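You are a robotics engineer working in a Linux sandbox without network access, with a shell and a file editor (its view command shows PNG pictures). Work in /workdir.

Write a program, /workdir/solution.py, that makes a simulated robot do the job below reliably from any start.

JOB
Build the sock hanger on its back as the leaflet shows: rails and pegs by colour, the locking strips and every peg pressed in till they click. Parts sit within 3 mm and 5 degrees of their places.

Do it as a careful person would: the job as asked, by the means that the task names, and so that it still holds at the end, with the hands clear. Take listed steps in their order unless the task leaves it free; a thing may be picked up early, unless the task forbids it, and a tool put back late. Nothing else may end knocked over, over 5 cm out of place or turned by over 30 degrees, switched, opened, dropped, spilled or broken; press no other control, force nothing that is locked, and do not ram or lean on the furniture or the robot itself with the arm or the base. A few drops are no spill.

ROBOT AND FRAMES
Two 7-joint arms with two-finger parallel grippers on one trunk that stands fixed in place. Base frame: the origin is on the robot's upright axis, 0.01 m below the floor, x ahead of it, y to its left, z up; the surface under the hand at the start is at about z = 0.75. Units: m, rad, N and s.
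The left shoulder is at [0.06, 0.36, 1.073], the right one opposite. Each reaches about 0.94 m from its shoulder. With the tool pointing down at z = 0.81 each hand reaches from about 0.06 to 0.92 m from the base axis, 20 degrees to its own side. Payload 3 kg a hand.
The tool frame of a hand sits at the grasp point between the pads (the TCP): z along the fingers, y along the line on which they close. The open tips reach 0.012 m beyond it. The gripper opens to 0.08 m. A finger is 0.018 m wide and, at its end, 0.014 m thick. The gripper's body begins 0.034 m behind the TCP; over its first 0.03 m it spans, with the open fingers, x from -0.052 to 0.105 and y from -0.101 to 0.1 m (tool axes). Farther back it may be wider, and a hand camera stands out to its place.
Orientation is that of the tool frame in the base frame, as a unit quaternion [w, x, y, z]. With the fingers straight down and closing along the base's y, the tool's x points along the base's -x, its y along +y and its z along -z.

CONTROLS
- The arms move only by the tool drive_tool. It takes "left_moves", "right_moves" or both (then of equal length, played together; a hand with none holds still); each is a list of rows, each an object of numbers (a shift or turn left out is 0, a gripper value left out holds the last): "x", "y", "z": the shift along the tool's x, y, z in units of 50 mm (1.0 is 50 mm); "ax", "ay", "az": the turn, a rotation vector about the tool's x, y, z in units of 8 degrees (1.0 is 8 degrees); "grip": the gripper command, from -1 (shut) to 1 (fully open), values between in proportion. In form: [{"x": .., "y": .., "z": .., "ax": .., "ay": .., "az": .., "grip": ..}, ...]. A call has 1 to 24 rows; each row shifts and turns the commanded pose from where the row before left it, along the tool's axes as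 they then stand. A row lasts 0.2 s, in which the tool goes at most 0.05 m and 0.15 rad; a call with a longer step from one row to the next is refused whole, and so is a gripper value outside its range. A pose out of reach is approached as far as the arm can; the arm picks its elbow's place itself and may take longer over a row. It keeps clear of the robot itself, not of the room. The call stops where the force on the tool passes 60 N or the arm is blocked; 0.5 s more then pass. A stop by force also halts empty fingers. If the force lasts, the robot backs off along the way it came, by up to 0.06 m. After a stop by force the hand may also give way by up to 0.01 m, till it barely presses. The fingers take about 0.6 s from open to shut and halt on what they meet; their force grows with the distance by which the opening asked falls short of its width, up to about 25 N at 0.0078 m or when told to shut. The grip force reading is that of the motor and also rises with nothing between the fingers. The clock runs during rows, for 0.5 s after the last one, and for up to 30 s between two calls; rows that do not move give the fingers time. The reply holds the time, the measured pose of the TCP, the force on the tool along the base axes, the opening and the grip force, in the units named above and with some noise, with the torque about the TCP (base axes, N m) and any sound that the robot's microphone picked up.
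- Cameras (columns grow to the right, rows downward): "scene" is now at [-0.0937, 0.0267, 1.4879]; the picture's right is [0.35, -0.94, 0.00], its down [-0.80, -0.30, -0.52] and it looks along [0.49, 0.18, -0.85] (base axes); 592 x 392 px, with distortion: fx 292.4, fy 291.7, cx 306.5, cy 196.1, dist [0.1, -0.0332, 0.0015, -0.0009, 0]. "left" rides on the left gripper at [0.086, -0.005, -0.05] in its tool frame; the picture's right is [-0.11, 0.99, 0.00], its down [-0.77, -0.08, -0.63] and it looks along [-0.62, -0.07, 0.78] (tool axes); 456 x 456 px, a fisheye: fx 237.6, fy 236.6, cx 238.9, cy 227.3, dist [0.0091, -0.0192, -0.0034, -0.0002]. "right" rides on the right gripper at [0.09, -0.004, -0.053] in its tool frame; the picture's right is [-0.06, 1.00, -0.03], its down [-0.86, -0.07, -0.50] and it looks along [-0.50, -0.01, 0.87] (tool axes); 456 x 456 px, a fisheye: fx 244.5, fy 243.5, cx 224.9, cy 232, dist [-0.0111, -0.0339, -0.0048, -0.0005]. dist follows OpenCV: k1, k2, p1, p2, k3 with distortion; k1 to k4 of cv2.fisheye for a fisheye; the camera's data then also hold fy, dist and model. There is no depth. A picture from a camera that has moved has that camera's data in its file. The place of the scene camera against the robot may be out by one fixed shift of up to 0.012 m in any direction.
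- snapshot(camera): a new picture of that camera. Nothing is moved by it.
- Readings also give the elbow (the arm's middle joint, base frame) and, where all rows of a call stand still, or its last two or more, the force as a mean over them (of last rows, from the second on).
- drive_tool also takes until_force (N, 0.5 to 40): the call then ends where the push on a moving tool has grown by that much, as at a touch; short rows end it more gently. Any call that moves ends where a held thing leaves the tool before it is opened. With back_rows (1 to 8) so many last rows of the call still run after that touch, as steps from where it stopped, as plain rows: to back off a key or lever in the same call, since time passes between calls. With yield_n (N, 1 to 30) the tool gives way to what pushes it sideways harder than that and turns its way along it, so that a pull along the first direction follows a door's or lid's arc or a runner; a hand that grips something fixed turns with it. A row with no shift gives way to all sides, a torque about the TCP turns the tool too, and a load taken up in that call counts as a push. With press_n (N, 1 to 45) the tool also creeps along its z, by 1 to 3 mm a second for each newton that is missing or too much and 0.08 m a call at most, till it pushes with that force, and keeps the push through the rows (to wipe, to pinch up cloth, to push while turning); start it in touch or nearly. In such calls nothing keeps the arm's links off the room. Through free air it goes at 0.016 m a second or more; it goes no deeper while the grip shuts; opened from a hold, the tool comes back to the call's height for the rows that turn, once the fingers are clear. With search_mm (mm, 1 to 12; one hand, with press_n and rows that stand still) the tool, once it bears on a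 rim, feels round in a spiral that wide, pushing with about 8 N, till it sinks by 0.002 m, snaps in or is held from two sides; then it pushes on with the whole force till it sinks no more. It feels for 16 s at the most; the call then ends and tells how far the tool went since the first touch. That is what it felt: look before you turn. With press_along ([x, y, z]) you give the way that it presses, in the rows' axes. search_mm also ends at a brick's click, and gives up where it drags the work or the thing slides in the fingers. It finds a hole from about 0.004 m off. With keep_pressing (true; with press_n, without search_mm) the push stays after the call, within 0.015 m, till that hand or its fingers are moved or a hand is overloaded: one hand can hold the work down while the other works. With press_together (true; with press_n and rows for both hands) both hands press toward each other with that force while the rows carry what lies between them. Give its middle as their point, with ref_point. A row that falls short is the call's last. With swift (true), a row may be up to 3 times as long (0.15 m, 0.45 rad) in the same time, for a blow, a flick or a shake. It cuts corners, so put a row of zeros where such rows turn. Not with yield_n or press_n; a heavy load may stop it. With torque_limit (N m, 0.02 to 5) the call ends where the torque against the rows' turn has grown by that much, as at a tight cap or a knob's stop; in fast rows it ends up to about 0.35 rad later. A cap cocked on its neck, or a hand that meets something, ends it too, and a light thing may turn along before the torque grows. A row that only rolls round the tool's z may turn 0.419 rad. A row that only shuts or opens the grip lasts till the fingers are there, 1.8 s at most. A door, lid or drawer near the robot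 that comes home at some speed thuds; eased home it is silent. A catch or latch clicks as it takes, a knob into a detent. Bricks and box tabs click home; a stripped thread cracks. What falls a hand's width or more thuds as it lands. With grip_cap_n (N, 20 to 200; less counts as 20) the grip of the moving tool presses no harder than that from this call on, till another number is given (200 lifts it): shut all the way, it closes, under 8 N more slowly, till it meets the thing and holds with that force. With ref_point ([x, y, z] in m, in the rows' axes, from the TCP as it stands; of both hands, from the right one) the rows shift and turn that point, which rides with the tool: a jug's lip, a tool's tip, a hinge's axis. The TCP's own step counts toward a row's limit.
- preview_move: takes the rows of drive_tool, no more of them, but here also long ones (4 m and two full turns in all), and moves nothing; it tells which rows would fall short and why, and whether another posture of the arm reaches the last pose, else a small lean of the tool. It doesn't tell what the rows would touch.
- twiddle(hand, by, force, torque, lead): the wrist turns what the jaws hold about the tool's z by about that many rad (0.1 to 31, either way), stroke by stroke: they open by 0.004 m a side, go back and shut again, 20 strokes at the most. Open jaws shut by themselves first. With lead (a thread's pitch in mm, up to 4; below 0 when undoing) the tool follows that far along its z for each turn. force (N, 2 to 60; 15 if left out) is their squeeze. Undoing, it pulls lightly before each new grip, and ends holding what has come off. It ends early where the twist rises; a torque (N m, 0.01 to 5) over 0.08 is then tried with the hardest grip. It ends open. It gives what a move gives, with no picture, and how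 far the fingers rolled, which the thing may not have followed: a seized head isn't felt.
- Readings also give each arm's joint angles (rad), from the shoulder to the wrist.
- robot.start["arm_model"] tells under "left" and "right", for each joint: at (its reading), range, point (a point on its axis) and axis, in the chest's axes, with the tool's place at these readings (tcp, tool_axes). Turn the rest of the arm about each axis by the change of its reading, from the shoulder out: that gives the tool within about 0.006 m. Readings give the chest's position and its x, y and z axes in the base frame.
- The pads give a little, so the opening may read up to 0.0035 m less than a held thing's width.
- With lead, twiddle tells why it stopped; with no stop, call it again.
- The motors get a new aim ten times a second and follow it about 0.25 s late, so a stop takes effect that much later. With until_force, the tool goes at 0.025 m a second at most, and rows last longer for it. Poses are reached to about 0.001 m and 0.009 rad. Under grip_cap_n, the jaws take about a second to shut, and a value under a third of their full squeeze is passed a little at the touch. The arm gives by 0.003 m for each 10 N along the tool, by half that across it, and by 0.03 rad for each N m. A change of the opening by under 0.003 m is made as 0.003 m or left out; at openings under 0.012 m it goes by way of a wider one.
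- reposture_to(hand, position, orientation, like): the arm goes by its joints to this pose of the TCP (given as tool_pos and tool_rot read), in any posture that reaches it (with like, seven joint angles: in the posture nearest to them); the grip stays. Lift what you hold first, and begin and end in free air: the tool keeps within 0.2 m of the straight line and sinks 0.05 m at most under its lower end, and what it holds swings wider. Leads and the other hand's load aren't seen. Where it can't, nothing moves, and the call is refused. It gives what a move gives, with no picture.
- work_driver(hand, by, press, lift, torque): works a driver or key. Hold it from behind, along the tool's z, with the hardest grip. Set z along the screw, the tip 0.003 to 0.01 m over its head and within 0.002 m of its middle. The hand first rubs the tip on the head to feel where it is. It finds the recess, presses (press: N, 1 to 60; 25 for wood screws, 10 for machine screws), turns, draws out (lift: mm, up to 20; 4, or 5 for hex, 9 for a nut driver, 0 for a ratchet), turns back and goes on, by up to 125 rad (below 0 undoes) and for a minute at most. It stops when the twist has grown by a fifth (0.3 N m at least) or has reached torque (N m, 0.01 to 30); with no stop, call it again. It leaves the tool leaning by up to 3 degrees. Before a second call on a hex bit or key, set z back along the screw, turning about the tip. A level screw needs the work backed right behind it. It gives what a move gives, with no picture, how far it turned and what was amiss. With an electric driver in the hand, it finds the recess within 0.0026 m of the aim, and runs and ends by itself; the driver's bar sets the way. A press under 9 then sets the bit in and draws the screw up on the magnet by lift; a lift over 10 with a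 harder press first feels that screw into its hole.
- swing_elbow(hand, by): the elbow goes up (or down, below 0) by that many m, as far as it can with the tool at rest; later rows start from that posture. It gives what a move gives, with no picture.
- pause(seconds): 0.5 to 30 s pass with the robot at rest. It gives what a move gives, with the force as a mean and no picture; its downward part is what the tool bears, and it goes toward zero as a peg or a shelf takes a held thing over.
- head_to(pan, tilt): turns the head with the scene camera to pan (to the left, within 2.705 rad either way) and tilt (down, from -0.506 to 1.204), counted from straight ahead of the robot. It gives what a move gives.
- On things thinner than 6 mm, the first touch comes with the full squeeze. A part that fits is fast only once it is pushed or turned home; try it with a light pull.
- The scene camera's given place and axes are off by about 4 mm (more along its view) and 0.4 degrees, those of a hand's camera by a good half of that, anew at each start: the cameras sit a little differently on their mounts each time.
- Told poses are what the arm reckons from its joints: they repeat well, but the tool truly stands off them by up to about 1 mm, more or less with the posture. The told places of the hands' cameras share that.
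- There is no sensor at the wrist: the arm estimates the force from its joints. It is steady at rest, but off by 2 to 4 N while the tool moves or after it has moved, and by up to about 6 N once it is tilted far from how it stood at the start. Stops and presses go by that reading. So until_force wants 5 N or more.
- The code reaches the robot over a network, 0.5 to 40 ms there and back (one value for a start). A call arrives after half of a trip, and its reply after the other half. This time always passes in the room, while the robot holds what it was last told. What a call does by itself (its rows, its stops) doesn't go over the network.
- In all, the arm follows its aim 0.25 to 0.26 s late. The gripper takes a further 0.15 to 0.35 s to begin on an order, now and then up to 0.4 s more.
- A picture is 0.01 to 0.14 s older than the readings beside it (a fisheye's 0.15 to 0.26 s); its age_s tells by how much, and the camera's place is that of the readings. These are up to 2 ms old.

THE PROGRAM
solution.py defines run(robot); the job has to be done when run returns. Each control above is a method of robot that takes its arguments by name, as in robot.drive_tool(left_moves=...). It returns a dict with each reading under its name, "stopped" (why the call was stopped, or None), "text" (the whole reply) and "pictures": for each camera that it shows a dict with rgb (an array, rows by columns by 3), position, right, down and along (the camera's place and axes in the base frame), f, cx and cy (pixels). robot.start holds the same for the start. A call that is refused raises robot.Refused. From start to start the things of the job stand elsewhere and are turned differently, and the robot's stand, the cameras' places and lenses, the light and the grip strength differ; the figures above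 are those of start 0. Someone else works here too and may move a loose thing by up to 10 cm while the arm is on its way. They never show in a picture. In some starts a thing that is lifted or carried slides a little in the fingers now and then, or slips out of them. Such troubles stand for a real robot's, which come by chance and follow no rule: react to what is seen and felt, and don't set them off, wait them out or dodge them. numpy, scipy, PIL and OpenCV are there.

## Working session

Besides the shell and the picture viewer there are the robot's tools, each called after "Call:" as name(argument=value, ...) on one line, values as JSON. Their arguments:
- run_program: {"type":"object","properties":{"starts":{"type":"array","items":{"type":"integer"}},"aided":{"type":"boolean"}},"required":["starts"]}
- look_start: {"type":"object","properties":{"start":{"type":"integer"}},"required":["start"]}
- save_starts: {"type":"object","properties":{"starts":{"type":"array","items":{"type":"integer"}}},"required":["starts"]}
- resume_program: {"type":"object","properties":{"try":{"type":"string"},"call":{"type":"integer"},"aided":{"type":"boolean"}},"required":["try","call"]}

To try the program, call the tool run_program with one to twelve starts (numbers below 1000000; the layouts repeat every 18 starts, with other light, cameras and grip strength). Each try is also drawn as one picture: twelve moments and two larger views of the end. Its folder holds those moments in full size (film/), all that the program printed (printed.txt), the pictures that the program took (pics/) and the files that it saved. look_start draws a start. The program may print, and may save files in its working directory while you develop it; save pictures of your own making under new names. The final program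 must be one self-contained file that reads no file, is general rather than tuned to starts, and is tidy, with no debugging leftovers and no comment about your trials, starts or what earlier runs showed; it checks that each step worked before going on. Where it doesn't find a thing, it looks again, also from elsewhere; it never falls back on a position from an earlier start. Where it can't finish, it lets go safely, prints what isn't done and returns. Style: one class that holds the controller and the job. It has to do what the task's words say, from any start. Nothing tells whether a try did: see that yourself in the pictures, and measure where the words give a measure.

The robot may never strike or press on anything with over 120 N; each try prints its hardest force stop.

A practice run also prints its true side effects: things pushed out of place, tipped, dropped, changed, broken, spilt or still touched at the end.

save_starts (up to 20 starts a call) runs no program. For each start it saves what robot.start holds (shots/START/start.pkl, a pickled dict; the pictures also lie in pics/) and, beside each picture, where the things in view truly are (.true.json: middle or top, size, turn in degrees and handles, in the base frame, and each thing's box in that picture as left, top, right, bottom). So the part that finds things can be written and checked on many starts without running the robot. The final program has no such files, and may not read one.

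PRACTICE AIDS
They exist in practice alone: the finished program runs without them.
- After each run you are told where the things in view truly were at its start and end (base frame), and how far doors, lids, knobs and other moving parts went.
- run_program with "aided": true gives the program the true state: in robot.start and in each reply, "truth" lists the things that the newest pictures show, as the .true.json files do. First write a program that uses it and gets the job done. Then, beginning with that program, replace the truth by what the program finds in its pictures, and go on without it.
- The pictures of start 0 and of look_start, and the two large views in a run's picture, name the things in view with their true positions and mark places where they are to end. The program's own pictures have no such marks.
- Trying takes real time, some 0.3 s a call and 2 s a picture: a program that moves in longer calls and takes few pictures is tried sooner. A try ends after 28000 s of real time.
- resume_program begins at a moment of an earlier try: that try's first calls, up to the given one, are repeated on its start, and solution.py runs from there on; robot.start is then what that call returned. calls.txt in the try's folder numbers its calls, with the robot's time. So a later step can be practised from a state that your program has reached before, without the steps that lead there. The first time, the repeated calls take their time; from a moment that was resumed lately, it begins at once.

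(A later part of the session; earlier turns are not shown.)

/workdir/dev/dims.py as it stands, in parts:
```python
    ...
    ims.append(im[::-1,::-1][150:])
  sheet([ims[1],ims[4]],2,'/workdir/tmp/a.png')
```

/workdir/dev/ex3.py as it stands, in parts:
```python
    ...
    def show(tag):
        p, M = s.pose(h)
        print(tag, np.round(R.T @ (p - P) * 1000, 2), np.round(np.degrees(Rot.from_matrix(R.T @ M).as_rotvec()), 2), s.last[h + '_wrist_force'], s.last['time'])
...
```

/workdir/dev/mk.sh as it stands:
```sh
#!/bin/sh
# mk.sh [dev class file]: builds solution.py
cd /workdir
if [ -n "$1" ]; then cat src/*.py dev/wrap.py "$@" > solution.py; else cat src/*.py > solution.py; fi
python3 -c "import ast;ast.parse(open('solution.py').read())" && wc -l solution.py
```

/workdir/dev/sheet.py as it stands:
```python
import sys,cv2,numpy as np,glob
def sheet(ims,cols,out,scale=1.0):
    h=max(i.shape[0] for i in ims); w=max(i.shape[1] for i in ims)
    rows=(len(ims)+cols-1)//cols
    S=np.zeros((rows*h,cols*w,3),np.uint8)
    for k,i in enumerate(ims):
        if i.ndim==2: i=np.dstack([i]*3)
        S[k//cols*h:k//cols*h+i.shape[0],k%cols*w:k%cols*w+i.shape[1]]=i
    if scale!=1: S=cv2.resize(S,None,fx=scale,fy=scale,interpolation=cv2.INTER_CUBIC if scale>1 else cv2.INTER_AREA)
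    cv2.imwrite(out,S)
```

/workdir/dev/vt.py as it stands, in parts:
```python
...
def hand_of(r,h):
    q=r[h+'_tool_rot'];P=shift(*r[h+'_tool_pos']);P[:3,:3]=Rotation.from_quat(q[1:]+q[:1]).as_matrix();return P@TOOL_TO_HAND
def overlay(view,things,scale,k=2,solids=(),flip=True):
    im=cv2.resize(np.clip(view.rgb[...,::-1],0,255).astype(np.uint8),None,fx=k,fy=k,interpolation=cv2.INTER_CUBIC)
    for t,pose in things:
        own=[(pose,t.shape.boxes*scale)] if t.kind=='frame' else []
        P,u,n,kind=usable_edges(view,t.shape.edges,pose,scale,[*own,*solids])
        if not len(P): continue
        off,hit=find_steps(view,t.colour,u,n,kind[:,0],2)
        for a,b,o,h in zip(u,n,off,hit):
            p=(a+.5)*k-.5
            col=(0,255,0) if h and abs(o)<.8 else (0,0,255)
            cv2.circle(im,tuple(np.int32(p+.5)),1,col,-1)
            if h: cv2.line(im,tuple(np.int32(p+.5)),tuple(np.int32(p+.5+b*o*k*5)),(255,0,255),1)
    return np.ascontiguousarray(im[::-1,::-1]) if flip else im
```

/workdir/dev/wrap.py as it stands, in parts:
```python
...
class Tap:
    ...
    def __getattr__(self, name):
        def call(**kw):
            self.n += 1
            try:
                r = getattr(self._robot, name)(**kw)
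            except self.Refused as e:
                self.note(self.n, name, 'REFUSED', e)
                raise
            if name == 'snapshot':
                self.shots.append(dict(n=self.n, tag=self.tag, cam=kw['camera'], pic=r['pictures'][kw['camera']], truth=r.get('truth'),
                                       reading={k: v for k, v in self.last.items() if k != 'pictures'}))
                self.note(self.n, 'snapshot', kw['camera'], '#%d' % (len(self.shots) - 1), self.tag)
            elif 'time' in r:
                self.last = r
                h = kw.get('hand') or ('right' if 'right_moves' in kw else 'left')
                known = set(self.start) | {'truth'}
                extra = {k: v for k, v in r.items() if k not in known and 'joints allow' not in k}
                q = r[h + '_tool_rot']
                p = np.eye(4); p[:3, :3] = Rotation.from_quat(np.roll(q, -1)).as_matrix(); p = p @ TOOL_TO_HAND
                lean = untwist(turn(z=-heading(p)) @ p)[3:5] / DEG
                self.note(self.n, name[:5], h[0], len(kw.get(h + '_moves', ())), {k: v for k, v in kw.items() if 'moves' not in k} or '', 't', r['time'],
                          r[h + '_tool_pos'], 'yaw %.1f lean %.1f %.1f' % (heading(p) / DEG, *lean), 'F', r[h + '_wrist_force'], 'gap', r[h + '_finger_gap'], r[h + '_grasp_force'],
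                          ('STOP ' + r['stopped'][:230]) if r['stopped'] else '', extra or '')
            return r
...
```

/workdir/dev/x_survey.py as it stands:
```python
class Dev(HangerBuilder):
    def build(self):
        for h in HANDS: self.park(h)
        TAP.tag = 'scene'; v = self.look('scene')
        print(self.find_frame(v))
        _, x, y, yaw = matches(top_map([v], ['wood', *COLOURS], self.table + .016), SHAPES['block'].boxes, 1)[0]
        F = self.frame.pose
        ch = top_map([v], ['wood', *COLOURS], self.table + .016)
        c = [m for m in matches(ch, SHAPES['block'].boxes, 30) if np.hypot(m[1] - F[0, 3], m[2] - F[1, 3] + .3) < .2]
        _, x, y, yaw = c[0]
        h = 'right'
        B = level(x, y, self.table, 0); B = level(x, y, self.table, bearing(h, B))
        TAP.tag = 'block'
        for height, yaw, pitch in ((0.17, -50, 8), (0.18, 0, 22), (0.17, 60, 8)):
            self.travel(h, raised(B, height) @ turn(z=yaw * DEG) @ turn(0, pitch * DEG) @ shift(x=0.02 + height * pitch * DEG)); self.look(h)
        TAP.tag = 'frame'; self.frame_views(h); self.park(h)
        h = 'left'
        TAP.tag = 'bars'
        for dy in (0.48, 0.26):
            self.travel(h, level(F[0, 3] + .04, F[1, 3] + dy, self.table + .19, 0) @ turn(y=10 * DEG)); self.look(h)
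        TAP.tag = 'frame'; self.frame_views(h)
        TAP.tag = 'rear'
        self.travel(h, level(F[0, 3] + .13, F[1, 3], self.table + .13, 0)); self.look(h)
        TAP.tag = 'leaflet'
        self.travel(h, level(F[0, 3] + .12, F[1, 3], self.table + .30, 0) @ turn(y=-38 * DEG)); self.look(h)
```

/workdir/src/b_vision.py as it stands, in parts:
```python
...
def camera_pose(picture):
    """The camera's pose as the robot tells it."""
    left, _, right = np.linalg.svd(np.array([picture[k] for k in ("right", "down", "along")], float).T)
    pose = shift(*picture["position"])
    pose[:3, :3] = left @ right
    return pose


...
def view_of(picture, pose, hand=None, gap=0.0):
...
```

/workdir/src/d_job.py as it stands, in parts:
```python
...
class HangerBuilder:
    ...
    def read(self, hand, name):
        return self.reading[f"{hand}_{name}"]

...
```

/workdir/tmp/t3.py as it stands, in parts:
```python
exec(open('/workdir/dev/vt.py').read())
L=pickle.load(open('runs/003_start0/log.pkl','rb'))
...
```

```bash
cd /workdir && cat >> dev/vt.py <<'E'
def shots(run):
    S=pickle.load(open(f'/workdir/runs/{run}/shots.pkl','rb'));V=[]
    for s in S:
        c=s['cam'];v=view_of(s['pic'],camera_pose(s['pic']),*(() if c=='scene' else (hand_of(s['reading'],c),s['reading'][c+'_finger_gap'])))
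        v.tag,v.cam,v.n,v.truth=s['tag'],c,s['n'],s['truth'];V.append(v)
    return V
def bgr(v):
    im=np.clip(v.rgb[...,::-1],0,255).astype(np.uint8)
    return np.ascontiguousarray(im if v.cam=='scene' else im[::-1,::-1])
E
sed -i 's/kind\[:,0\]/kind/' dev/vt.py
cat > dev/show.py <<'E'
exec(open('/workdir/dev/vt.py').read())
# show.py run cols scale idx...
S=pickle.load(open(f'/workdir/runs/{sys.argv[1]}/shots.pkl','rb'))
ims=[]
for i in map(int,sys.argv[4:]):
    im=S[i]['pic']['rgb'][...,::-1]
    im=np.ascontiguousarray(im[:,68:524] if S[i]['cam']=='scene' else im[::-1,::-1]);cv2.putText(im,str(i),(4,16),0,.6,(0,255,255),2);ims.append(im)
sheet(ims,int(sys.argv[2]),'/workdir/tmp/a.png',float(sys.argv[3]))
E
python3 dev/show.py 005_start14 5 0.8 $(seq 0 19); cut -c1-200 runs/005_start14/trace.txt | grep -v snap | head -8
```

```text
1 drive l 16  t 3.7 [0.254, 0.7771, 1.0422] yaw 65.3 lean -0.1 0.1 F [-0.1, 0.7, 0.0] gap 0.0799 0.0  {'left_mean force': [-0.27, 1.28, 0.25], 'right_mean force': [2.5, 1.58, -0.07]}
2 drive r 18  t 7.9 [0.2543, -0.7779, 1.0432] yaw -65.0 lean 0.0 0.2 F [-0.1, 3.1, -2.2] gap 0.0799 0.1  {'left_mean force': [-0.68, 0.79, 1.39], 'right_mean force': [-0.33, 2.23, -1.54]}
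      fit white frame 1 v 1 at [648.1 260.  726.9] 1.5 d [ 12.31   3.43 -18.06  -0.05   0.16  -1.01] sup 0.92 share 0.96 n 256
4 drive r 21  t 15.9 [0.6243, -0.1272, 0.9075] yaw -24.4 lean -0.3 7.8 F [-0.1, 1.0, 1.0] gap 0.0799 0.1  {'left_mean force': [0.4, 1.32, 1.32], 'right_mean force': [-0.99, 1.45, 0.66]}
6 drive r 11  t 18.7 [0.6593, -0.0752, 0.8914] yaw 25.3 lean -0.1 21.9 F [-0.8, 1.1, -0.2] gap 0.0799 0.1  {'left_mean force': [0.92, 0.54, 1.24], 'right_mean force': [-0.84, 1.01, -0.12]}
8 drive r 13  t 21.8 [0.5888, -0.067, 0.9093] yaw 85.6 lean 0.1 7.9 F [0.8, 1.1, -0.1] gap 0.0799 0.2  {'left_mean force': [1.0, 0.52, 1.13], 'right_mean force': [0.96, 1.04, -0.35]}
10 drive r 12  t 24.8 [0.5448, 0.1598, 0.8829] yaw 47.0 lean 0.1 22.2 F [0.6, 1.6, 1.4] gap 0.0799 0.1  {'left_mean force': [0.32, 1.43, 0.58], 'right_mean force': [0.4, 1.09, 1.33]}
12 drive r 14  t 28.1 [0.571, 0.2341, 0.8795] yaw 116.9 lean -0.2 8.1 F [-0.1, 1.5, 1.2] gap 0.0799 0.1  {'left_mean force': [0.56, 1.56, 0.67], 'right_mean force': [-0.04, 0.99, 0.7]}
```

View /workdir/tmp/a.png

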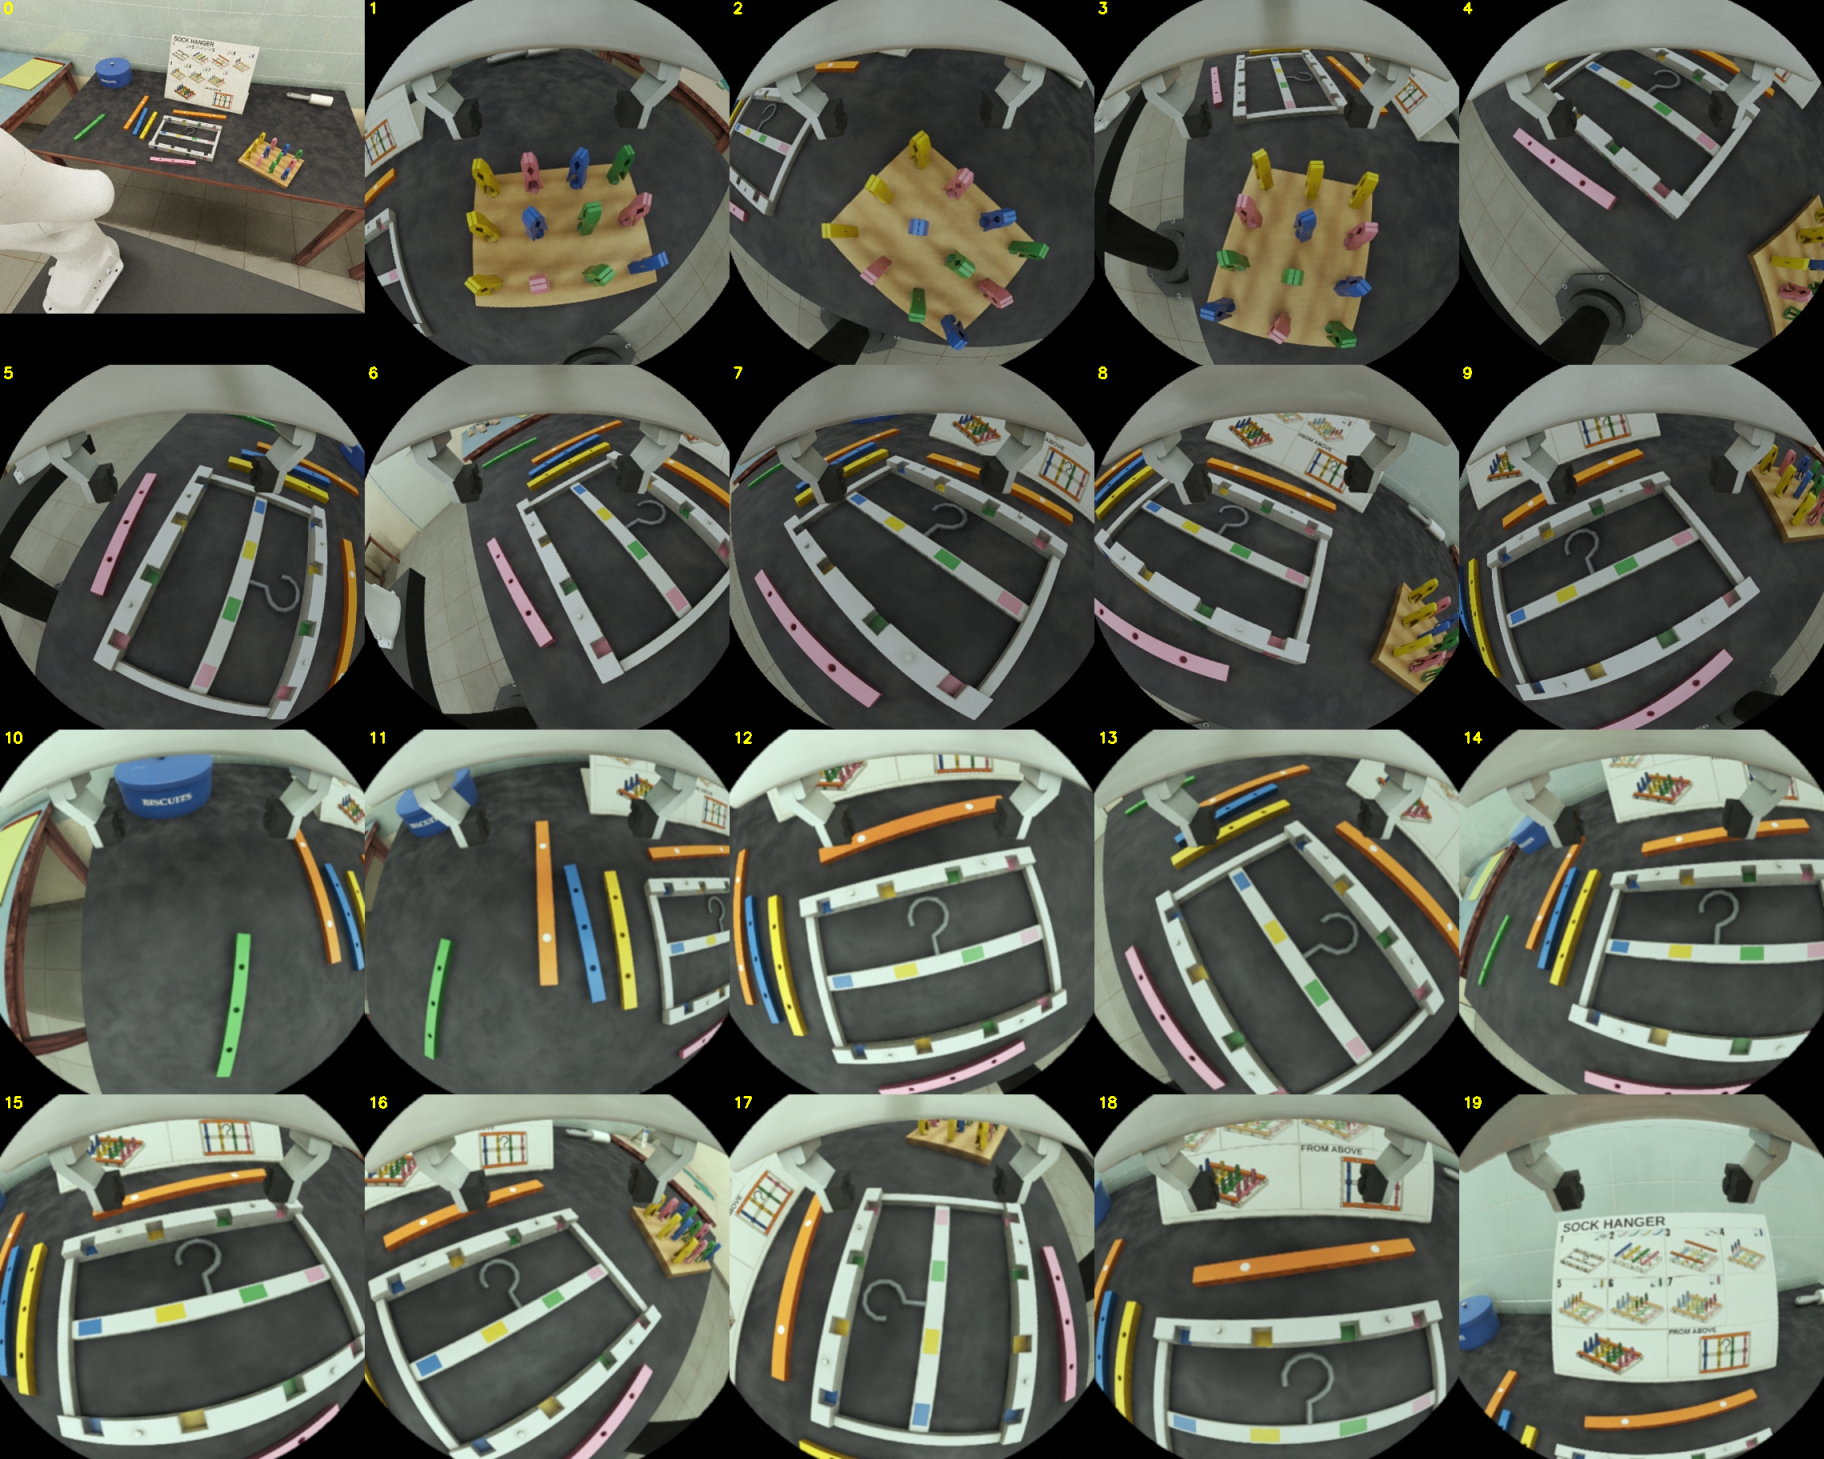

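```bash
cd /workdir && sed -i 's/F\[0, 3\] + .12, F\[1, 3\], self.table + .30/F[0, 3] + .19, F[1, 3], self.table + .28/' dev/x_survey.py && sed -i "s/and 'joints allow' not in k}/and 'joints allow' not in k and 'mean force' not in k}/" dev/wrap.py && dev/mk.sh dev/x_survey.py
```

```text
722 solution.py
```

Call:
run_program(starts=[19,20,21,22,23,24,25,26,27,28,29,30])

```text
start 19: the program ran to its end; ended at 72 s after 43 calls; force stops 0; side effects: none; picture: runs/006_start19/film.png
truly, at the start (base frame, m): hanger frame middle [0.561, 0.07, 0.763], turned -83.0 degrees; blue rail middle [0.7, 0.14, 0.756], turned -1.0 degrees; yellow rail middle [0.43, 0.104, 0.756], turned -176.0 degrees; green rail middle [0.667, 0.524, 0.756], turned -46.0 degrees; pink rail middle [0.57, 0.326, 0.756], turned -98.0 degrees; blue swivel peg middle [0.714, -0.176, 0.791], turned 82.0 degrees; blue swivel peg middle [0.6, -0.148, 0.791], turned -168.0 degrees; blue swivel peg middle [0.539, -0.224, 0.791], turned 63.0 degrees; yellow swivel peg middle [0.57, -0.186, 0.791], turned 65.0 degrees; yellow swivel peg middle [0.672, -0.143, 0.791], turned 117.0 degrees; yellow swivel peg middle [0.683, -0.214, 0.791], turned 147.0 degrees; green swivel peg middle [0.642, -0.181, 0.791], turned 86.0 degrees; green swivel peg middle [0.611, -0.219, 0.791], turned 176.0 degrees; green swivel peg middle [0.623, -0.29, 0.791], turned -58.0 degrees; pink swivel peg middle [0.63, -0.11, 0.791], turned -147.0 degrees; pink swivel peg middle [0.653, -0.252, 0.791], turned -165.0 degrees
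truly, at the end (base frame, m): hanger frame middle [0.561, 0.07, 0.763], turned -83.0 degrees; blue rail middle [0.7, 0.14, 0.756], turned -1.0 degrees; yellow rail middle [0.43, 0.104, 0.756], turned -176.0 degrees; green rail middle [0.667, 0.524, 0.756], turned -46.0 degrees; pink rail middle [0.57, 0.326, 0.756], turned -98.0 degrees; blue swivel peg middle [0.714, -0.176, 0.791], turned 82.0 degrees; blue swivel peg middle [0.6, -0.148, 0.791], turned -168.0 degrees; blue swivel peg middle [0.539, -0.224, 0.791], turned 63.0 degrees; yellow swivel peg middle [0.57, -0.186, 0.791], turned 65.0 degrees; yellow swivel peg middle [0.672, -0.143, 0.791], turned 117.0 degrees; yellow swivel peg middle [0.683, -0.214, 0.791], turned 147.0 degrees; green swivel peg middle [0.642, -0.181, 0.791], turned 86.0 degrees; green swivel peg middle [0.611, -0.219, 0.791], turned 176.0 degrees; green swivel peg middle [0.623, -0.29, 0.791], turned -58.0 degrees; pink swivel peg middle [0.63, -0.11, 0.791], turned -147.0 degrees; pink swivel peg middle [0.653, -0.252, 0.791], turned -165.0 degrees
True

start 20: the program ran to its end; ended at 74 s after 43 calls; force stops 0; side effects: none; picture: runs/006_start20/film.png
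truly, at the start (base frame, m): hanger frame middle [0.671, 0.154, 0.753], turned 88.0 degrees; blue rail middle [0.62, 0.418, 0.747], turned 109.0 degrees; yellow rail middle [0.831, 0.146, 0.747], turned 2.0 degrees; green rail middle [0.594, 0.489, 0.747], turned -84.0 degrees; pink rail middle [0.504, 0.189, 0.747], turned -166.0 degrees; blue swivel peg middle [0.566, -0.205, 0.783], turned -54.0 degrees; blue swivel peg middle [0.536, -0.245, 0.783], turned 131.0 degrees; blue swivel peg middle [0.641, -0.197, 0.783], turned -123.0 degrees; yellow swivel peg middle [0.491, -0.213, 0.783], turned -73.0 degrees; yellow swivel peg middle [0.521, -0.172, 0.783], turned -57.0 degrees; yellow swivel peg middle [0.596, -0.164, 0.783], turned 164.0 degrees; green swivel peg middle [0.551, -0.131, 0.783], turned 67.0 degrees; green swivel peg middle [0.581, -0.09, 0.783], turned -88.0 degrees; green swivel peg middle [0.625, -0.123, 0.783], turned 30.0 degrees; pink swivel peg middle [0.67, -0.156, 0.783], turned 117.0 degrees; pink swivel peg middle [0.611, -0.237, 0.783], turned -11.0 degrees
truly, at the end (base frame, m): hanger frame middle [0.671, 0.154, 0.753], turned 88.0 degrees; blue rail middle [0.62, 0.418, 0.747], turned 109.0 degrees; yellow rail middle [0.831, 0.146, 0.747], turned 2.0 degrees; green rail middle [0.594, 0.489, 0.747], turned -84.0 degrees; pink rail middle [0.504, 0.189, 0.747], turned -166.0 degrees; blue swivel peg middle [0.566, -0.205, 0.783], turned -54.0 degrees; blue swivel peg middle [0.536, -0.245, 0.783], turned 131.0 degrees; blue swivel peg middle [0.641, -0.197, 0.783], turned -123.0 degrees; yellow swivel peg middle [0.491, -0.213, 0.783], turned -73.0 degrees; yellow swivel peg middle [0.521, -0.172, 0.783], turned -57.0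 degrees; yellow swivel peg middle [0.596, -0.164, 0.783], turned 164.0 degrees; green swivel peg middle [0.551, -0.131, 0.783], turned 67.0 degrees; green swivel peg middle [0.581, -0.09, 0.783], turned -88.0 degrees; green swivel peg middle [0.625, -0.123, 0.783], turned 30.0 degrees; pink swivel peg middle [0.67, -0.156, 0.783], turned 117.0 degrees; pink swivel peg middle [0.611, -0.237, 0.783], turned -11.0 degrees
True

start 21: the program ran to its end; ended at 72 s after 42 calls; force stops 0; side effects: none; picture: runs/006_start21/film.png
truly, at the start (base frame, m): hanger frame middle [0.477, 0.004, 0.754], turned 88.0 degrees; blue rail middle [0.501, 0.206, 0.747], turned -81.0 degrees; yellow rail middle [0.436, 0.292, 0.747], turned -95.0 degrees; green rail middle [0.48, 0.38, 0.747], turned -102.0 degrees; pink rail middle [0.625, -0.015, 0.747], turned -7.0 degrees; blue swivel peg middle [0.566, -0.378, 0.781], turned 137.0 degrees; blue swivel peg middle [0.492, -0.247, 0.781], turned 106.0 degrees; blue swivel peg middle [0.609, -0.323, 0.781], turned -129.0 degrees; yellow swivel peg middle [0.499, -0.293, 0.781], turned -44.0 degrees; yellow swivel peg middle [0.601, -0.276, 0.781], turned -82.0 degrees; yellow swivel peg middle [0.55, -0.285, 0.781], turned 77.0 degrees; green swivel peg middle [0.558, -0.331, 0.781], turned -81.0 degrees; green swivel peg middle [0.617, -0.369, 0.781], turned 107.0 degrees; green swivel peg middle [0.543, -0.239, 0.781], turned 61.0 degrees; pink swivel peg middle [0.594, -0.23, 0.781], turned 71.0 degrees; pink swivel peg middle [0.507, -0.34, 0.781], turned -132.0 degrees
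truly, at the end (base frame, m): hanger frame middle [0.477, 0.004, 0.754], turned 88.0 degrees; blue rail middle [0.501, 0.206, 0.747], turned -81.0 degrees; yellow rail middle [0.436, 0.292, 0.747], turned -95.0 degrees; green rail middle [0.48, 0.38, 0.747], turned -102.0 degrees; pink rail middle [0.625, -0.015, 0.747], turned -7.0 degrees; blue swivel peg middle [0.566, -0.378, 0.781], turned 137.0 degrees; blue swivel peg middle [0.492, -0.247, 0.781], turned 106.0 degrees; blue swivel peg middle [0.609, -0.323, 0.781], turned -129.0 degrees; yellow swivel peg middle [0.499, -0.293, 0.781], turned -44.0 degrees; yellow swivel peg middle [0.601, -0.276, 0.781], turned -82.0 degrees; yellow swivel peg middle [0.55, -0.285, 0.781], turned 77.0 degrees; green swivel peg middle [0.558, -0.331, 0.781], turned -81.0 degrees; green swivel peg middle [0.617, -0.369, 0.781], turned 107.0 degrees; green swivel peg middle [0.543, -0.239, 0.781], turned 61.0 degrees; pink swivel peg middle [0.594, -0.23, 0.781], turned 71.0 degrees; pink swivel peg middle [0.507, -0.34, 0.781], turned -132.0 degrees
True

start 22: the program ran to its end; ended at 70 s after 43 calls; force stops 0; side effects: none; picture: runs/006_start22/film.png
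truly, at the start (base frame, m): hanger frame middle [0.512, -0.148, 0.747], turned -109.0 degrees; blue rail middle [0.538, 0.12, 0.74], turned -113.0 degrees; yellow rail middle [0.663, 0.331, 0.74], turned -74.0 degrees; green rail middle [0.646, -0.009, 0.74], turned 75.0 degrees; pink rail middle [0.55, 0.195, 0.74], turned 66.0 degrees; blue swivel peg middle [0.474, -0.432, 0.775], turned -124.0 degrees; blue swivel peg middle [0.483, -0.361, 0.775], turned -28.0 degrees; blue swivel peg middle [0.465, -0.503, 0.775], turned -1.0 degrees; yellow swivel peg middle [0.514, -0.405, 0.775], turned 140.0 degrees; yellow swivel peg middle [0.365, -0.444, 0.775], turned 111.0 degrees; yellow swivel peg middle [0.435, -0.46, 0.775], turned 14.0 degrees; green swivel peg middle [0.444, -0.389, 0.775], turned -114.0 degrees; green swivel peg middle [0.544, -0.448, 0.775], turned 139.0 degrees; green swivel peg middle [0.404, -0.416, 0.775], turned 12.0 degrees; pink swivel peg middle [0.425, -0.531, 0.775], turned -73.0 degrees; pink swivel peg middle [0.505, -0.476, 0.775], turned 121.0 degrees
truly, at the end (base frame, m): hanger frame middle [0.512, -0.148, 0.747], turned -109.0 degrees; blue rail middle [0.538, 0.12, 0.74], turned -113.0 degrees; yellow rail middle [0.663, 0.331, 0.74], turned -74.0 degrees; green rail middle [0.646, -0.009, 0.74], turned 75.0 degrees; pink rail middle [0.55, 0.195, 0.74], turned 66.0 degrees; blue swivel peg middle [0.474, -0.432, 0.775], turned -124.0 degrees; blue swivel peg middle [0.483, -0.361, 0.775], turned -28.0 degrees; blue swivel peg middle [0.465, -0.503, 0.775], turned -1.0 degrees; yellow swivel peg middle [0.514, -0.405, 0.775], turned 140.0 degrees; yellow swivel peg middle [0.365, -0.444, 0.775], turned 111.0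 degrees; yellow swivel peg middle [0.435, -0.46, 0.775], turned 14.0 degrees; green swivel peg middle [0.444, -0.389, 0.775], turned -114.0 degrees; green swivel peg middle [0.544, -0.448, 0.775], turned 139.0 degrees; green swivel peg middle [0.404, -0.416, 0.775], turned 12.0 degrees; pink swivel peg middle [0.425, -0.531, 0.775], turned -73.0 degrees; pink swivel peg middle [0.505, -0.476, 0.775], turned 121.0 degrees
True

start 23: the program ran to its end; ended at 72 s after 43 calls; force stops 0; side effects: none; picture: runs/006_start23/film.png
truly, at the start (base frame, m): hanger frame middle [0.538, 0.103, 0.763], turned -98.0 degrees; blue rail middle [0.477, 0.45, 0.756], turned -105.0 degrees; yellow rail middle [0.402, 0.266, 0.756], turned -4.0 degrees; green rail middle [0.747, 0.138, 0.756], turned 2.0 degrees; pink rail middle [0.591, 0.315, 0.756], turned -103.0 degrees; blue swivel peg middle [0.597, -0.19, 0.792], turned -88.0 degrees; blue swivel peg middle [0.647, -0.294, 0.792], turned -150.0 degrees; blue swivel peg middle [0.542, -0.187, 0.792], turned 43.0 degrees; yellow swivel peg middle [0.536, -0.288, 0.792], turned 99.0 degrees; yellow swivel peg middle [0.539, -0.237, 0.792], turned -48.0 degrees; yellow swivel peg middle [0.591, -0.291, 0.792], turned 95.0 degrees; green swivel peg middle [0.594, -0.24, 0.792], turned 11.0 degrees; green swivel peg middle [0.652, -0.193, 0.792], turned 2.0 degrees; green swivel peg middle [0.544, -0.137, 0.792], turned 39.0 degrees; pink swivel peg middle [0.655, -0.143, 0.792], turned -18.0 degrees; pink swivel peg middle [0.6, -0.14, 0.792], turned -5.0 degrees
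truly, at the end (base frame, m): hanger frame middle [0.538, 0.103, 0.763], turned -98.0 degrees; blue rail middle [0.477, 0.45, 0.756], turned -105.0 degrees; yellow rail middle [0.402, 0.266, 0.756], turned -4.0 degrees; green rail middle [0.747, 0.138, 0.756], turned 2.0 degrees; pink rail middle [0.591, 0.315, 0.756], turned -103.0 degrees; blue swivel peg middle [0.597, -0.19, 0.792], turned -88.0 degrees; blue swivel peg middle [0.647, -0.294, 0.792], turned -150.0 degrees; blue swivel peg middle [0.542, -0.187, 0.792], turned 43.0 degrees; yellow swivel peg middle [0.536, -0.288, 0.792], turned 99.0 degrees; yellow swivel peg middle [0.539, -0.237, 0.792], turned -48.0 degrees; yellow swivel peg middle [0.591, -0.291, 0.792], turned 95.0 degrees; green swivel peg middle [0.594, -0.24, 0.792], turned 11.0 degrees; green swivel peg middle [0.652, -0.193, 0.792], turned 2.0 degrees; green swivel peg middle [0.544, -0.137, 0.792], turned 39.0 degrees; pink swivel peg middle [0.655, -0.143, 0.792], turned -18.0 degrees; pink swivel peg middle [0.6, -0.14, 0.792], turned -5.0 degrees
True

start 24: the program ran to its end; ended at 71 s after 43 calls; force stops 0; side effects: none; picture: runs/006_start24/film.png
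truly, at the start (base frame, m): hanger frame middle [0.491, 0.119, 0.764], turned -84.0 degrees; blue rail middle [0.514, 0.431, 0.757], turned -90.0 degrees; yellow rail middle [0.653, 0.047, 0.757], turned -12.0 degrees; green rail middle [0.61, 0.541, 0.757], turned -65.0 degrees; pink rail middle [0.338, 0.134, 0.757], turned 2.0 degrees; blue swivel peg middle [0.504, -0.199, 0.794], turned 37.0 degrees; blue swivel peg middle [0.392, -0.157, 0.794], turned -97.0 degrees; blue swivel peg middle [0.479, -0.082, 0.794], turned -67.0 degrees; yellow swivel peg middle [0.582, -0.201, 0.794], turned -44.0 degrees; yellow swivel peg middle [0.548, -0.161, 0.794], turned 31.0 degrees; yellow swivel peg middle [0.46, -0.237, 0.794], turned -146.0 degrees; green swivel peg middle [0.426, -0.197, 0.794], turned 16.0 degrees; green swivel peg middle [0.495, -0.276, 0.794], turned 124.0 degrees; green swivel peg middle [0.538, -0.239, 0.794], turned -97.0 degrees; pink swivel peg middle [0.513, -0.122, 0.794], turned -64.0 degrees; pink swivel peg middle [0.436, -0.12, 0.794], turned 112.0 degrees
truly, at the end (base frame, m): hanger frame middle [0.491, 0.119, 0.764], turned -84.0 degrees; blue rail middle [0.514, 0.431, 0.757], turned -90.0 degrees; yellow rail middle [0.653, 0.047, 0.757], turned -12.0 degrees; green rail middle [0.61, 0.541, 0.757], turned -65.0 degrees; pink rail middle [0.338, 0.134, 0.757], turned 2.0 degrees; blue swivel peg middle [0.504, -0.199, 0.794], turned 37.0 degrees; blue swivel peg middle [0.392, -0.157, 0.794], turned -97.0 degrees; blue swivel peg middle [0.479, -0.082, 0.794], turned -67.0 degrees; yellow swivel peg middle [0.582, -0.201, 0.794], turned -44.0 degrees; yellow swivel peg middle [0.548, -0.161, 0.794], turned 31.0 degrees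; yellow swivel peg middle [0.46, -0.237, 0.794], turned -146.0 degrees; green swivel peg middle [0.426, -0.197, 0.794], turned 16.0 degrees; green swivel peg middle [0.495, -0.276, 0.794], turned 124.0 degrees; green swivel peg middle [0.538, -0.239, 0.794], turned -97.0 degrees; pink swivel peg middle [0.513, -0.122, 0.794], turned -64.0 degrees; pink swivel peg middle [0.436, -0.12, 0.794], turned 112.0 degrees
True

start 25: the program ran to its end; ended at 74 s after 43 calls; force stops 0; side effects: none; picture: runs/006_start25/film.png
truly, at the start (base frame, m): hanger frame middle [0.63, 0.185, 0.759], turned -83.0 degrees; blue rail middle [0.502, 0.457, 0.753], turned -55.0 degrees; yellow rail middle [0.452, 0.148, 0.753], turned 11.0 degrees; green rail middle [0.68, 0.374, 0.753], turned -66.0 degrees; pink rail middle [0.481, 0.347, 0.753], turned -82.0 degrees; blue swivel peg middle [0.714, -0.076, 0.786], turned 40.0 degrees; blue swivel peg middle [0.709, -0.007, 0.786], turned -24.0 degrees; blue swivel peg middle [0.788, -0.134, 0.786], turned 177.0 degrees; yellow swivel peg middle [0.677, -0.048, 0.786], turned -50.0 degrees; yellow swivel peg middle [0.682, -0.117, 0.786], turned -141.0 degrees; yellow swivel peg middle [0.746, -0.036, 0.786], turned -12.0 degrees; green swivel peg middle [0.751, -0.105, 0.786], turned -124.0 degrees; green swivel peg middle [0.82, -0.094, 0.786], turned 5.0 degrees; green swivel peg middle [0.645, -0.088, 0.786], turned -74.0 degrees; pink swivel peg middle [0.756, -0.175, 0.786], turned 170.0 degrees; pink swivel peg middle [0.719, -0.146, 0.786], turned -158.0 degrees
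truly, at the end (base frame, m): hanger frame middle [0.63, 0.185, 0.759], turned -83.0 degrees; blue rail middle [0.502, 0.457, 0.753], turned -55.0 degrees; yellow rail middle [0.452, 0.148, 0.753], turned 11.0 degrees; green rail middle [0.68, 0.374, 0.753], turned -66.0 degrees; pink rail middle [0.481, 0.347, 0.753], turned -82.0 degrees; blue swivel peg middle [0.714, -0.076, 0.786], turned 40.0 degrees; blue swivel peg middle [0.709, -0.007, 0.786], turned -24.0 degrees; blue swivel peg middle [0.788, -0.134, 0.786], turned 177.0 degrees; yellow swivel peg middle [0.677, -0.048, 0.786], turned -50.0 degrees; yellow swivel peg middle [0.682, -0.117, 0.786], turned -141.0 degrees; yellow swivel peg middle [0.746, -0.036, 0.786], turned -12.0 degrees; green swivel peg middle [0.751, -0.105, 0.786], turned -124.0 degrees; green swivel peg middle [0.82, -0.094, 0.786], turned 5.0 degrees; green swivel peg middle [0.645, -0.088, 0.786], turned -74.0 degrees; pink swivel peg middle [0.756, -0.175, 0.786], turned 170.0 degrees; pink swivel peg middle [0.719, -0.146, 0.786], turned -158.0 degrees
True

start 26: the program ran to its end; ended at 70 s after 42 calls; force stops 0; side effects: none; picture: runs/006_start26/film.png
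truly, at the start (base frame, m): hanger frame middle [0.572, -0.08, 0.753], turned 78.0 degrees; blue rail middle [0.724, 0.249, 0.746], turned -120.0 degrees; yellow rail middle [0.589, 0.139, 0.746], turned -88.0 degrees; green rail middle [0.716, 0.392, 0.746], turned -157.0 degrees; pink rail middle [0.684, 0.218, 0.746], turned -120.0 degrees; blue swivel peg middle [0.545, -0.337, 0.781], turned -115.0 degrees; blue swivel peg middle [0.475, -0.426, 0.781], turned -90.0 degrees; blue swivel peg middle [0.591, -0.394, 0.781], turned -109.0 degrees; yellow swivel peg middle [0.552, -0.288, 0.781], turned -168.0 degrees; yellow swivel peg middle [0.583, -0.443, 0.781], turned -76.0 degrees; yellow swivel peg middle [0.599, -0.345, 0.781], turned 65.0 degrees; green swivel peg middle [0.537, -0.386, 0.781], turned -144.0 degrees; green swivel peg middle [0.606, -0.296, 0.781], turned -136.0 degrees; green swivel peg middle [0.498, -0.279, 0.781], turned -143.0 degrees; pink swivel peg middle [0.491, -0.328, 0.781], turned 129.0 degrees; pink swivel peg middle [0.483, -0.377, 0.781], turned 103.0 degrees
truly, at the end (base frame, m): hanger frame middle [0.572, -0.08, 0.753], turned 78.0 degrees; blue rail middle [0.724, 0.249, 0.746], turned -120.0 degrees; yellow rail middle [0.589, 0.139, 0.746], turned -88.0 degrees; pink rail middle [0.684, 0.218, 0.746], turned -120.0 degrees; blue swivel peg middle [0.545, -0.337, 0.781], turned -115.0 degrees; blue swivel peg middle [0.475, -0.426, 0.781], turned -90.0 degrees; blue swivel peg middle [0.591, -0.394, 0.781], turned -109.0 degrees; yellow swivel peg middle [0.552, -0.288, 0.781], turned -168.0 degrees; yellow swivel peg middle [0.583, -0.443, 0.781], turned -76.0 degrees; yellow swivel peg middle [0.599,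 -0.345, 0.781], turned 65.0 degrees; green swivel peg middle [0.537, -0.386, 0.781], turned -144.0 degrees; green swivel peg middle [0.606, -0.296, 0.781], turned -136.0 degrees; green swivel peg middle [0.498, -0.279, 0.781], turned -143.0 degrees; pink swivel peg middle [0.491, -0.328, 0.781], turned 129.0 degrees; pink swivel peg middle [0.483, -0.377, 0.781], turned 103.0 degrees; pink swivel peg middle [0.529, -0.435, 0.781], turned -145.0 degrees
True

start 27: the program ran to its end; ended at 71 s after 42 calls; force stops 0; side effects: none; picture: runs/006_start27/film.png
truly, at the start (base frame, m): hanger frame middle [0.519, -0.018, 0.761], turned -90.0 degrees; blue rail middle [0.484, 0.348, 0.755], turned 116.0 degrees; yellow rail middle [0.63, 0.428, 0.755], turned 93.0 degrees; green rail middle [0.546, 0.185, 0.755], turned 97.0 degrees; pink rail middle [0.674, -0.019, 0.755], turned -180.0 degrees; blue swivel peg middle [0.683, -0.347, 0.789], turned -14.0 degrees; blue swivel peg middle [0.51, -0.314, 0.789], turned -152.0 degrees; blue swivel peg middle [0.607, -0.418, 0.789], turned 17.0 degrees; yellow swivel peg middle [0.645, -0.382, 0.789], turned -132.0 degrees; yellow swivel peg middle [0.581, -0.313, 0.789], turned -94.0 degrees; yellow swivel peg middle [0.548, -0.279, 0.789], turned 22.0 degrees; green swivel peg middle [0.543, -0.349, 0.789], turned -110.0 degrees; green swivel peg middle [0.575, -0.383, 0.789], turned -26.0 degrees; green swivel peg middle [0.651, -0.312, 0.789], turned -51.0 degrees; pink swivel peg middle [0.586, -0.243, 0.789], turned -146.0 degrees; pink swivel peg middle [0.619, -0.278, 0.789], turned -44.0 degrees
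truly, at the end (base frame, m): hanger frame middle [0.519, -0.018, 0.761], turned -90.0 degrees; blue rail middle [0.484, 0.348, 0.755], turned 116.0 degrees; yellow rail middle [0.63, 0.428, 0.755], turned 93.0 degrees; green rail middle [0.546, 0.185, 0.755], turned 97.0 degrees; pink rail middle [0.674, -0.019, 0.755], turned -180.0 degrees; blue swivel peg middle [0.683, -0.347, 0.789], turned -14.0 degrees; blue swivel peg middle [0.51, -0.314, 0.789], turned -152.0 degrees; blue swivel peg middle [0.607, -0.418, 0.789], turned 17.0 degrees; yellow swivel peg middle [0.645, -0.382, 0.789], turned -132.0 degrees; yellow swivel peg middle [0.581, -0.313, 0.789], turned -94.0 degrees; yellow swivel peg middle [0.548, -0.279, 0.789], turned 22.0 degrees; green swivel peg middle [0.543, -0.349, 0.789], turned -110.0 degrees; green swivel peg middle [0.575, -0.383, 0.789], turned -26.0 degrees; green swivel peg middle [0.651, -0.312, 0.789], turned -51.0 degrees; pink swivel peg middle [0.586, -0.243, 0.789], turned -146.0 degrees; pink swivel peg middle [0.619, -0.278, 0.789], turned -44.0 degrees
True

start 28: the program ran to its end; ended at 73 s after 43 calls; force stops 0; side effects: none; picture: runs/006_start28/film.png
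truly, at the start (base frame, m): hanger frame middle [0.597, 0.147, 0.745], turned -71.0 degrees; blue rail middle [0.527, 0.452, 0.739], turned -84.0 degrees; yellow rail middle [0.695, 0.55, 0.739], turned -171.0 degrees; green rail middle [0.554, 0.318, 0.739], turned 98.0 degrees; pink rail middle [0.632, 0.379, 0.739], turned -99.0 degrees; blue swivel peg middle [0.519, -0.25, 0.773], turned -171.0 degrees; blue swivel peg middle [0.518, -0.203, 0.773], turned -59.0 degrees; blue swivel peg middle [0.568, -0.153, 0.773], turned 169.0 degrees; yellow swivel peg middle [0.462, -0.109, 0.773], turned -75.0 degrees; yellow swivel peg middle [0.571, -0.248, 0.773], turned 16.0 degrees; yellow swivel peg middle [0.515, -0.108, 0.773], turned -82.0 degrees; green swivel peg middle [0.516, -0.155, 0.773], turned -17.0 degrees; green swivel peg middle [0.567, -0.106, 0.773], turned -66.0 degrees; green swivel peg middle [0.467, -0.252, 0.773], turned 169.0 degrees; pink swivel peg middle [0.464, -0.157, 0.773], turned 98.0 degrees; pink swivel peg middle [0.465, -0.204, 0.773], turned -145.0 degrees
truly, at the end (base frame, m): hanger frame middle [0.597, 0.147, 0.745], turned -71.0 degrees; blue rail middle [0.527, 0.452, 0.739], turned -84.0 degrees; yellow rail middle [0.695, 0.55, 0.739], turned -171.0 degrees; green rail middle [0.554, 0.318, 0.739], turned 98.0 degrees; pink rail middle [0.632, 0.379, 0.739], turned -99.0 degrees; blue swivel peg middle [0.519, -0.25, 0.773], turned -171.0 degrees; blue swivel peg middle [0.518, -0.203, 0.773], turned -59.0 degrees; blue swivel peg middle [0.568, -0.153, 0.773], turned 169.0 degrees; yellow swivel peg middle [0.462, -0.109, 0.773], turned -75.0 degrees; yellow swivel peg middle [0.571, -0.248, 0.773], turned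 16.0 degrees; yellow swivel peg middle [0.515, -0.108, 0.773], turned -82.0 degrees; green swivel peg middle [0.516, -0.155, 0.773], turned -17.0 degrees; green swivel peg middle [0.567, -0.106, 0.773], turned -66.0 degrees; green swivel peg middle [0.467, -0.252, 0.773], turned 169.0 degrees; pink swivel peg middle [0.464, -0.157, 0.773], turned 98.0 degrees; pink swivel peg middle [0.465, -0.204, 0.773], turned -145.0 degrees
True

start 29: the program ran to its end; ended at 71 s after 43 calls; force stops 0; side effects: none; picture: runs/006_start29/film.png
truly, at the start (base frame, m): hanger frame middle [0.578, 0.101, 0.746], turned -76.0 degrees; blue rail middle [0.542, 0.55, 0.739], turned 90.0 degrees; yellow rail middle [0.448, 0.275, 0.739], turned -87.0 degrees; green rail middle [0.593, 0.33, 0.739], turned -96.0 degrees; pink rail middle [0.501, 0.385, 0.739], turned 80.0 degrees; blue swivel peg middle [0.748, -0.209, 0.774], turned -163.0 degrees; blue swivel peg middle [0.753, -0.305, 0.774], turned 125.0 degrees; blue swivel peg middle [0.692, -0.164, 0.774], turned 111.0 degrees; yellow swivel peg middle [0.7, -0.308, 0.774], turned 63.0 degrees; yellow swivel peg middle [0.64, -0.167, 0.774], turned -56.0 degrees; yellow swivel peg middle [0.642, -0.215, 0.774], turned 70.0 degrees; green swivel peg middle [0.75, -0.257, 0.774], turned -126.0 degrees; green swivel peg middle [0.745, -0.161, 0.774], turned 177.0 degrees; green swivel peg middle [0.695, -0.212, 0.774], turned 26.0 degrees; pink swivel peg middle [0.698, -0.26, 0.774], turned 21.0 degrees; pink swivel peg middle [0.645, -0.263, 0.774], turned 56.0 degrees
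truly, at the end (base frame, m): hanger frame middle [0.578, 0.101, 0.746], turned -76.0 degrees; blue rail middle [0.542, 0.55, 0.739], turned 90.0 degrees; yellow rail middle [0.448, 0.275, 0.739], turned -87.0 degrees; green rail middle [0.593, 0.33, 0.739], turned -96.0 degrees; pink rail middle [0.501, 0.385, 0.739], turned 80.0 degrees; blue swivel peg middle [0.748, -0.209, 0.774], turned -163.0 degrees; blue swivel peg middle [0.753, -0.305, 0.774], turned 125.0 degrees; blue swivel peg middle [0.692, -0.164, 0.774], turned 111.0 degrees; yellow swivel peg middle [0.7, -0.308, 0.774], turned 63.0 degrees; yellow swivel peg middle [0.64, -0.167, 0.774], turned -56.0 degrees; yellow swivel peg middle [0.642, -0.215, 0.774], turned 70.0 degrees; green swivel peg middle [0.75, -0.257, 0.774], turned -126.0 degrees; green swivel peg middle [0.745, -0.161, 0.774], turned 177.0 degrees; green swivel peg middle [0.695, -0.212, 0.774], turned 26.0 degrees; pink swivel peg middle [0.698, -0.26, 0.774], turned 21.0 degrees; pink swivel peg middle [0.645, -0.263, 0.774], turned 56.0 degrees
True

start 30: the program ran to its end; ended at 75 s after 43 calls; force stops 0; side effects: none; picture: runs/006_start30/film.png
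truly, at the start (base frame, m): hanger frame middle [0.658, 0.047, 0.757], turned -71.0 degrees; blue rail middle [0.655, 0.238, 0.75], turned -75.0 degrees; yellow rail middle [0.68, 0.299, 0.75], turned 96.0 degrees; green rail middle [0.711, 0.43, 0.75], turned 79.0 degrees; pink rail middle [0.817, 0.111, 0.75], turned 32.0 degrees; blue swivel peg middle [0.642, -0.332, 0.788], turned 132.0 degrees; blue swivel peg middle [0.7, -0.34, 0.788], turned 172.0 degrees; blue swivel peg middle [0.78, -0.191, 0.788], turned 143.0 degrees; yellow swivel peg middle [0.715, -0.235, 0.788], turned 96.0 degrees; yellow swivel peg middle [0.657, -0.227, 0.788], turned -114.0 degrees; yellow swivel peg middle [0.765, -0.296, 0.788], turned 74.0 degrees; green swivel peg middle [0.649, -0.279, 0.788], turned -84.0 degrees; green swivel peg middle [0.773, -0.244, 0.788], turned -103.0 degrees; green swivel peg middle [0.665, -0.174, 0.788], turned -15.0 degrees; pink swivel peg middle [0.707, -0.288, 0.788], turned 41.0 degrees; pink swivel peg middle [0.723, -0.183, 0.788], turned -71.0 degrees
truly, at the end (base frame, m): hanger frame middle [0.658, 0.047, 0.757], turned -71.0 degrees; blue rail middle [0.655, 0.238, 0.75], turned -75.0 degrees; yellow rail middle [0.68, 0.299, 0.75], turned 96.0 degrees; green rail middle [0.711, 0.43, 0.75], turned 79.0 degrees; pink rail middle [0.817, 0.111, 0.75], turned 32.0 degrees; blue swivel peg middle [0.642, -0.332, 0.788], turned 132.0 degrees; blue swivel peg middle [0.7, -0.34, 0.788], turned 172.0 degrees; blue swivel peg middle [0.78, -0.191, 0.788], turned 143.0 degrees; yellow swivel peg middle [0.715, -0.235, 0.788], turned 96.0 degrees; yellow swivel peg middle [0.657, -0.227, 0.788], turned -114.0 degrees; yellow swivel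 peg middle [0.765, -0.296, 0.788], turned 74.0 degrees; green swivel peg middle [0.649, -0.279, 0.788], turned -84.0 degrees; green swivel peg middle [0.773, -0.244, 0.788], turned -103.0 degrees; green swivel peg middle [0.665, -0.174, 0.788], turned -15.0 degrees; pink swivel peg middle [0.707, -0.288, 0.788], turned 41.0 degrees; pink swivel peg middle [0.723, -0.183, 0.788], turned -71.0 degrees
True
```

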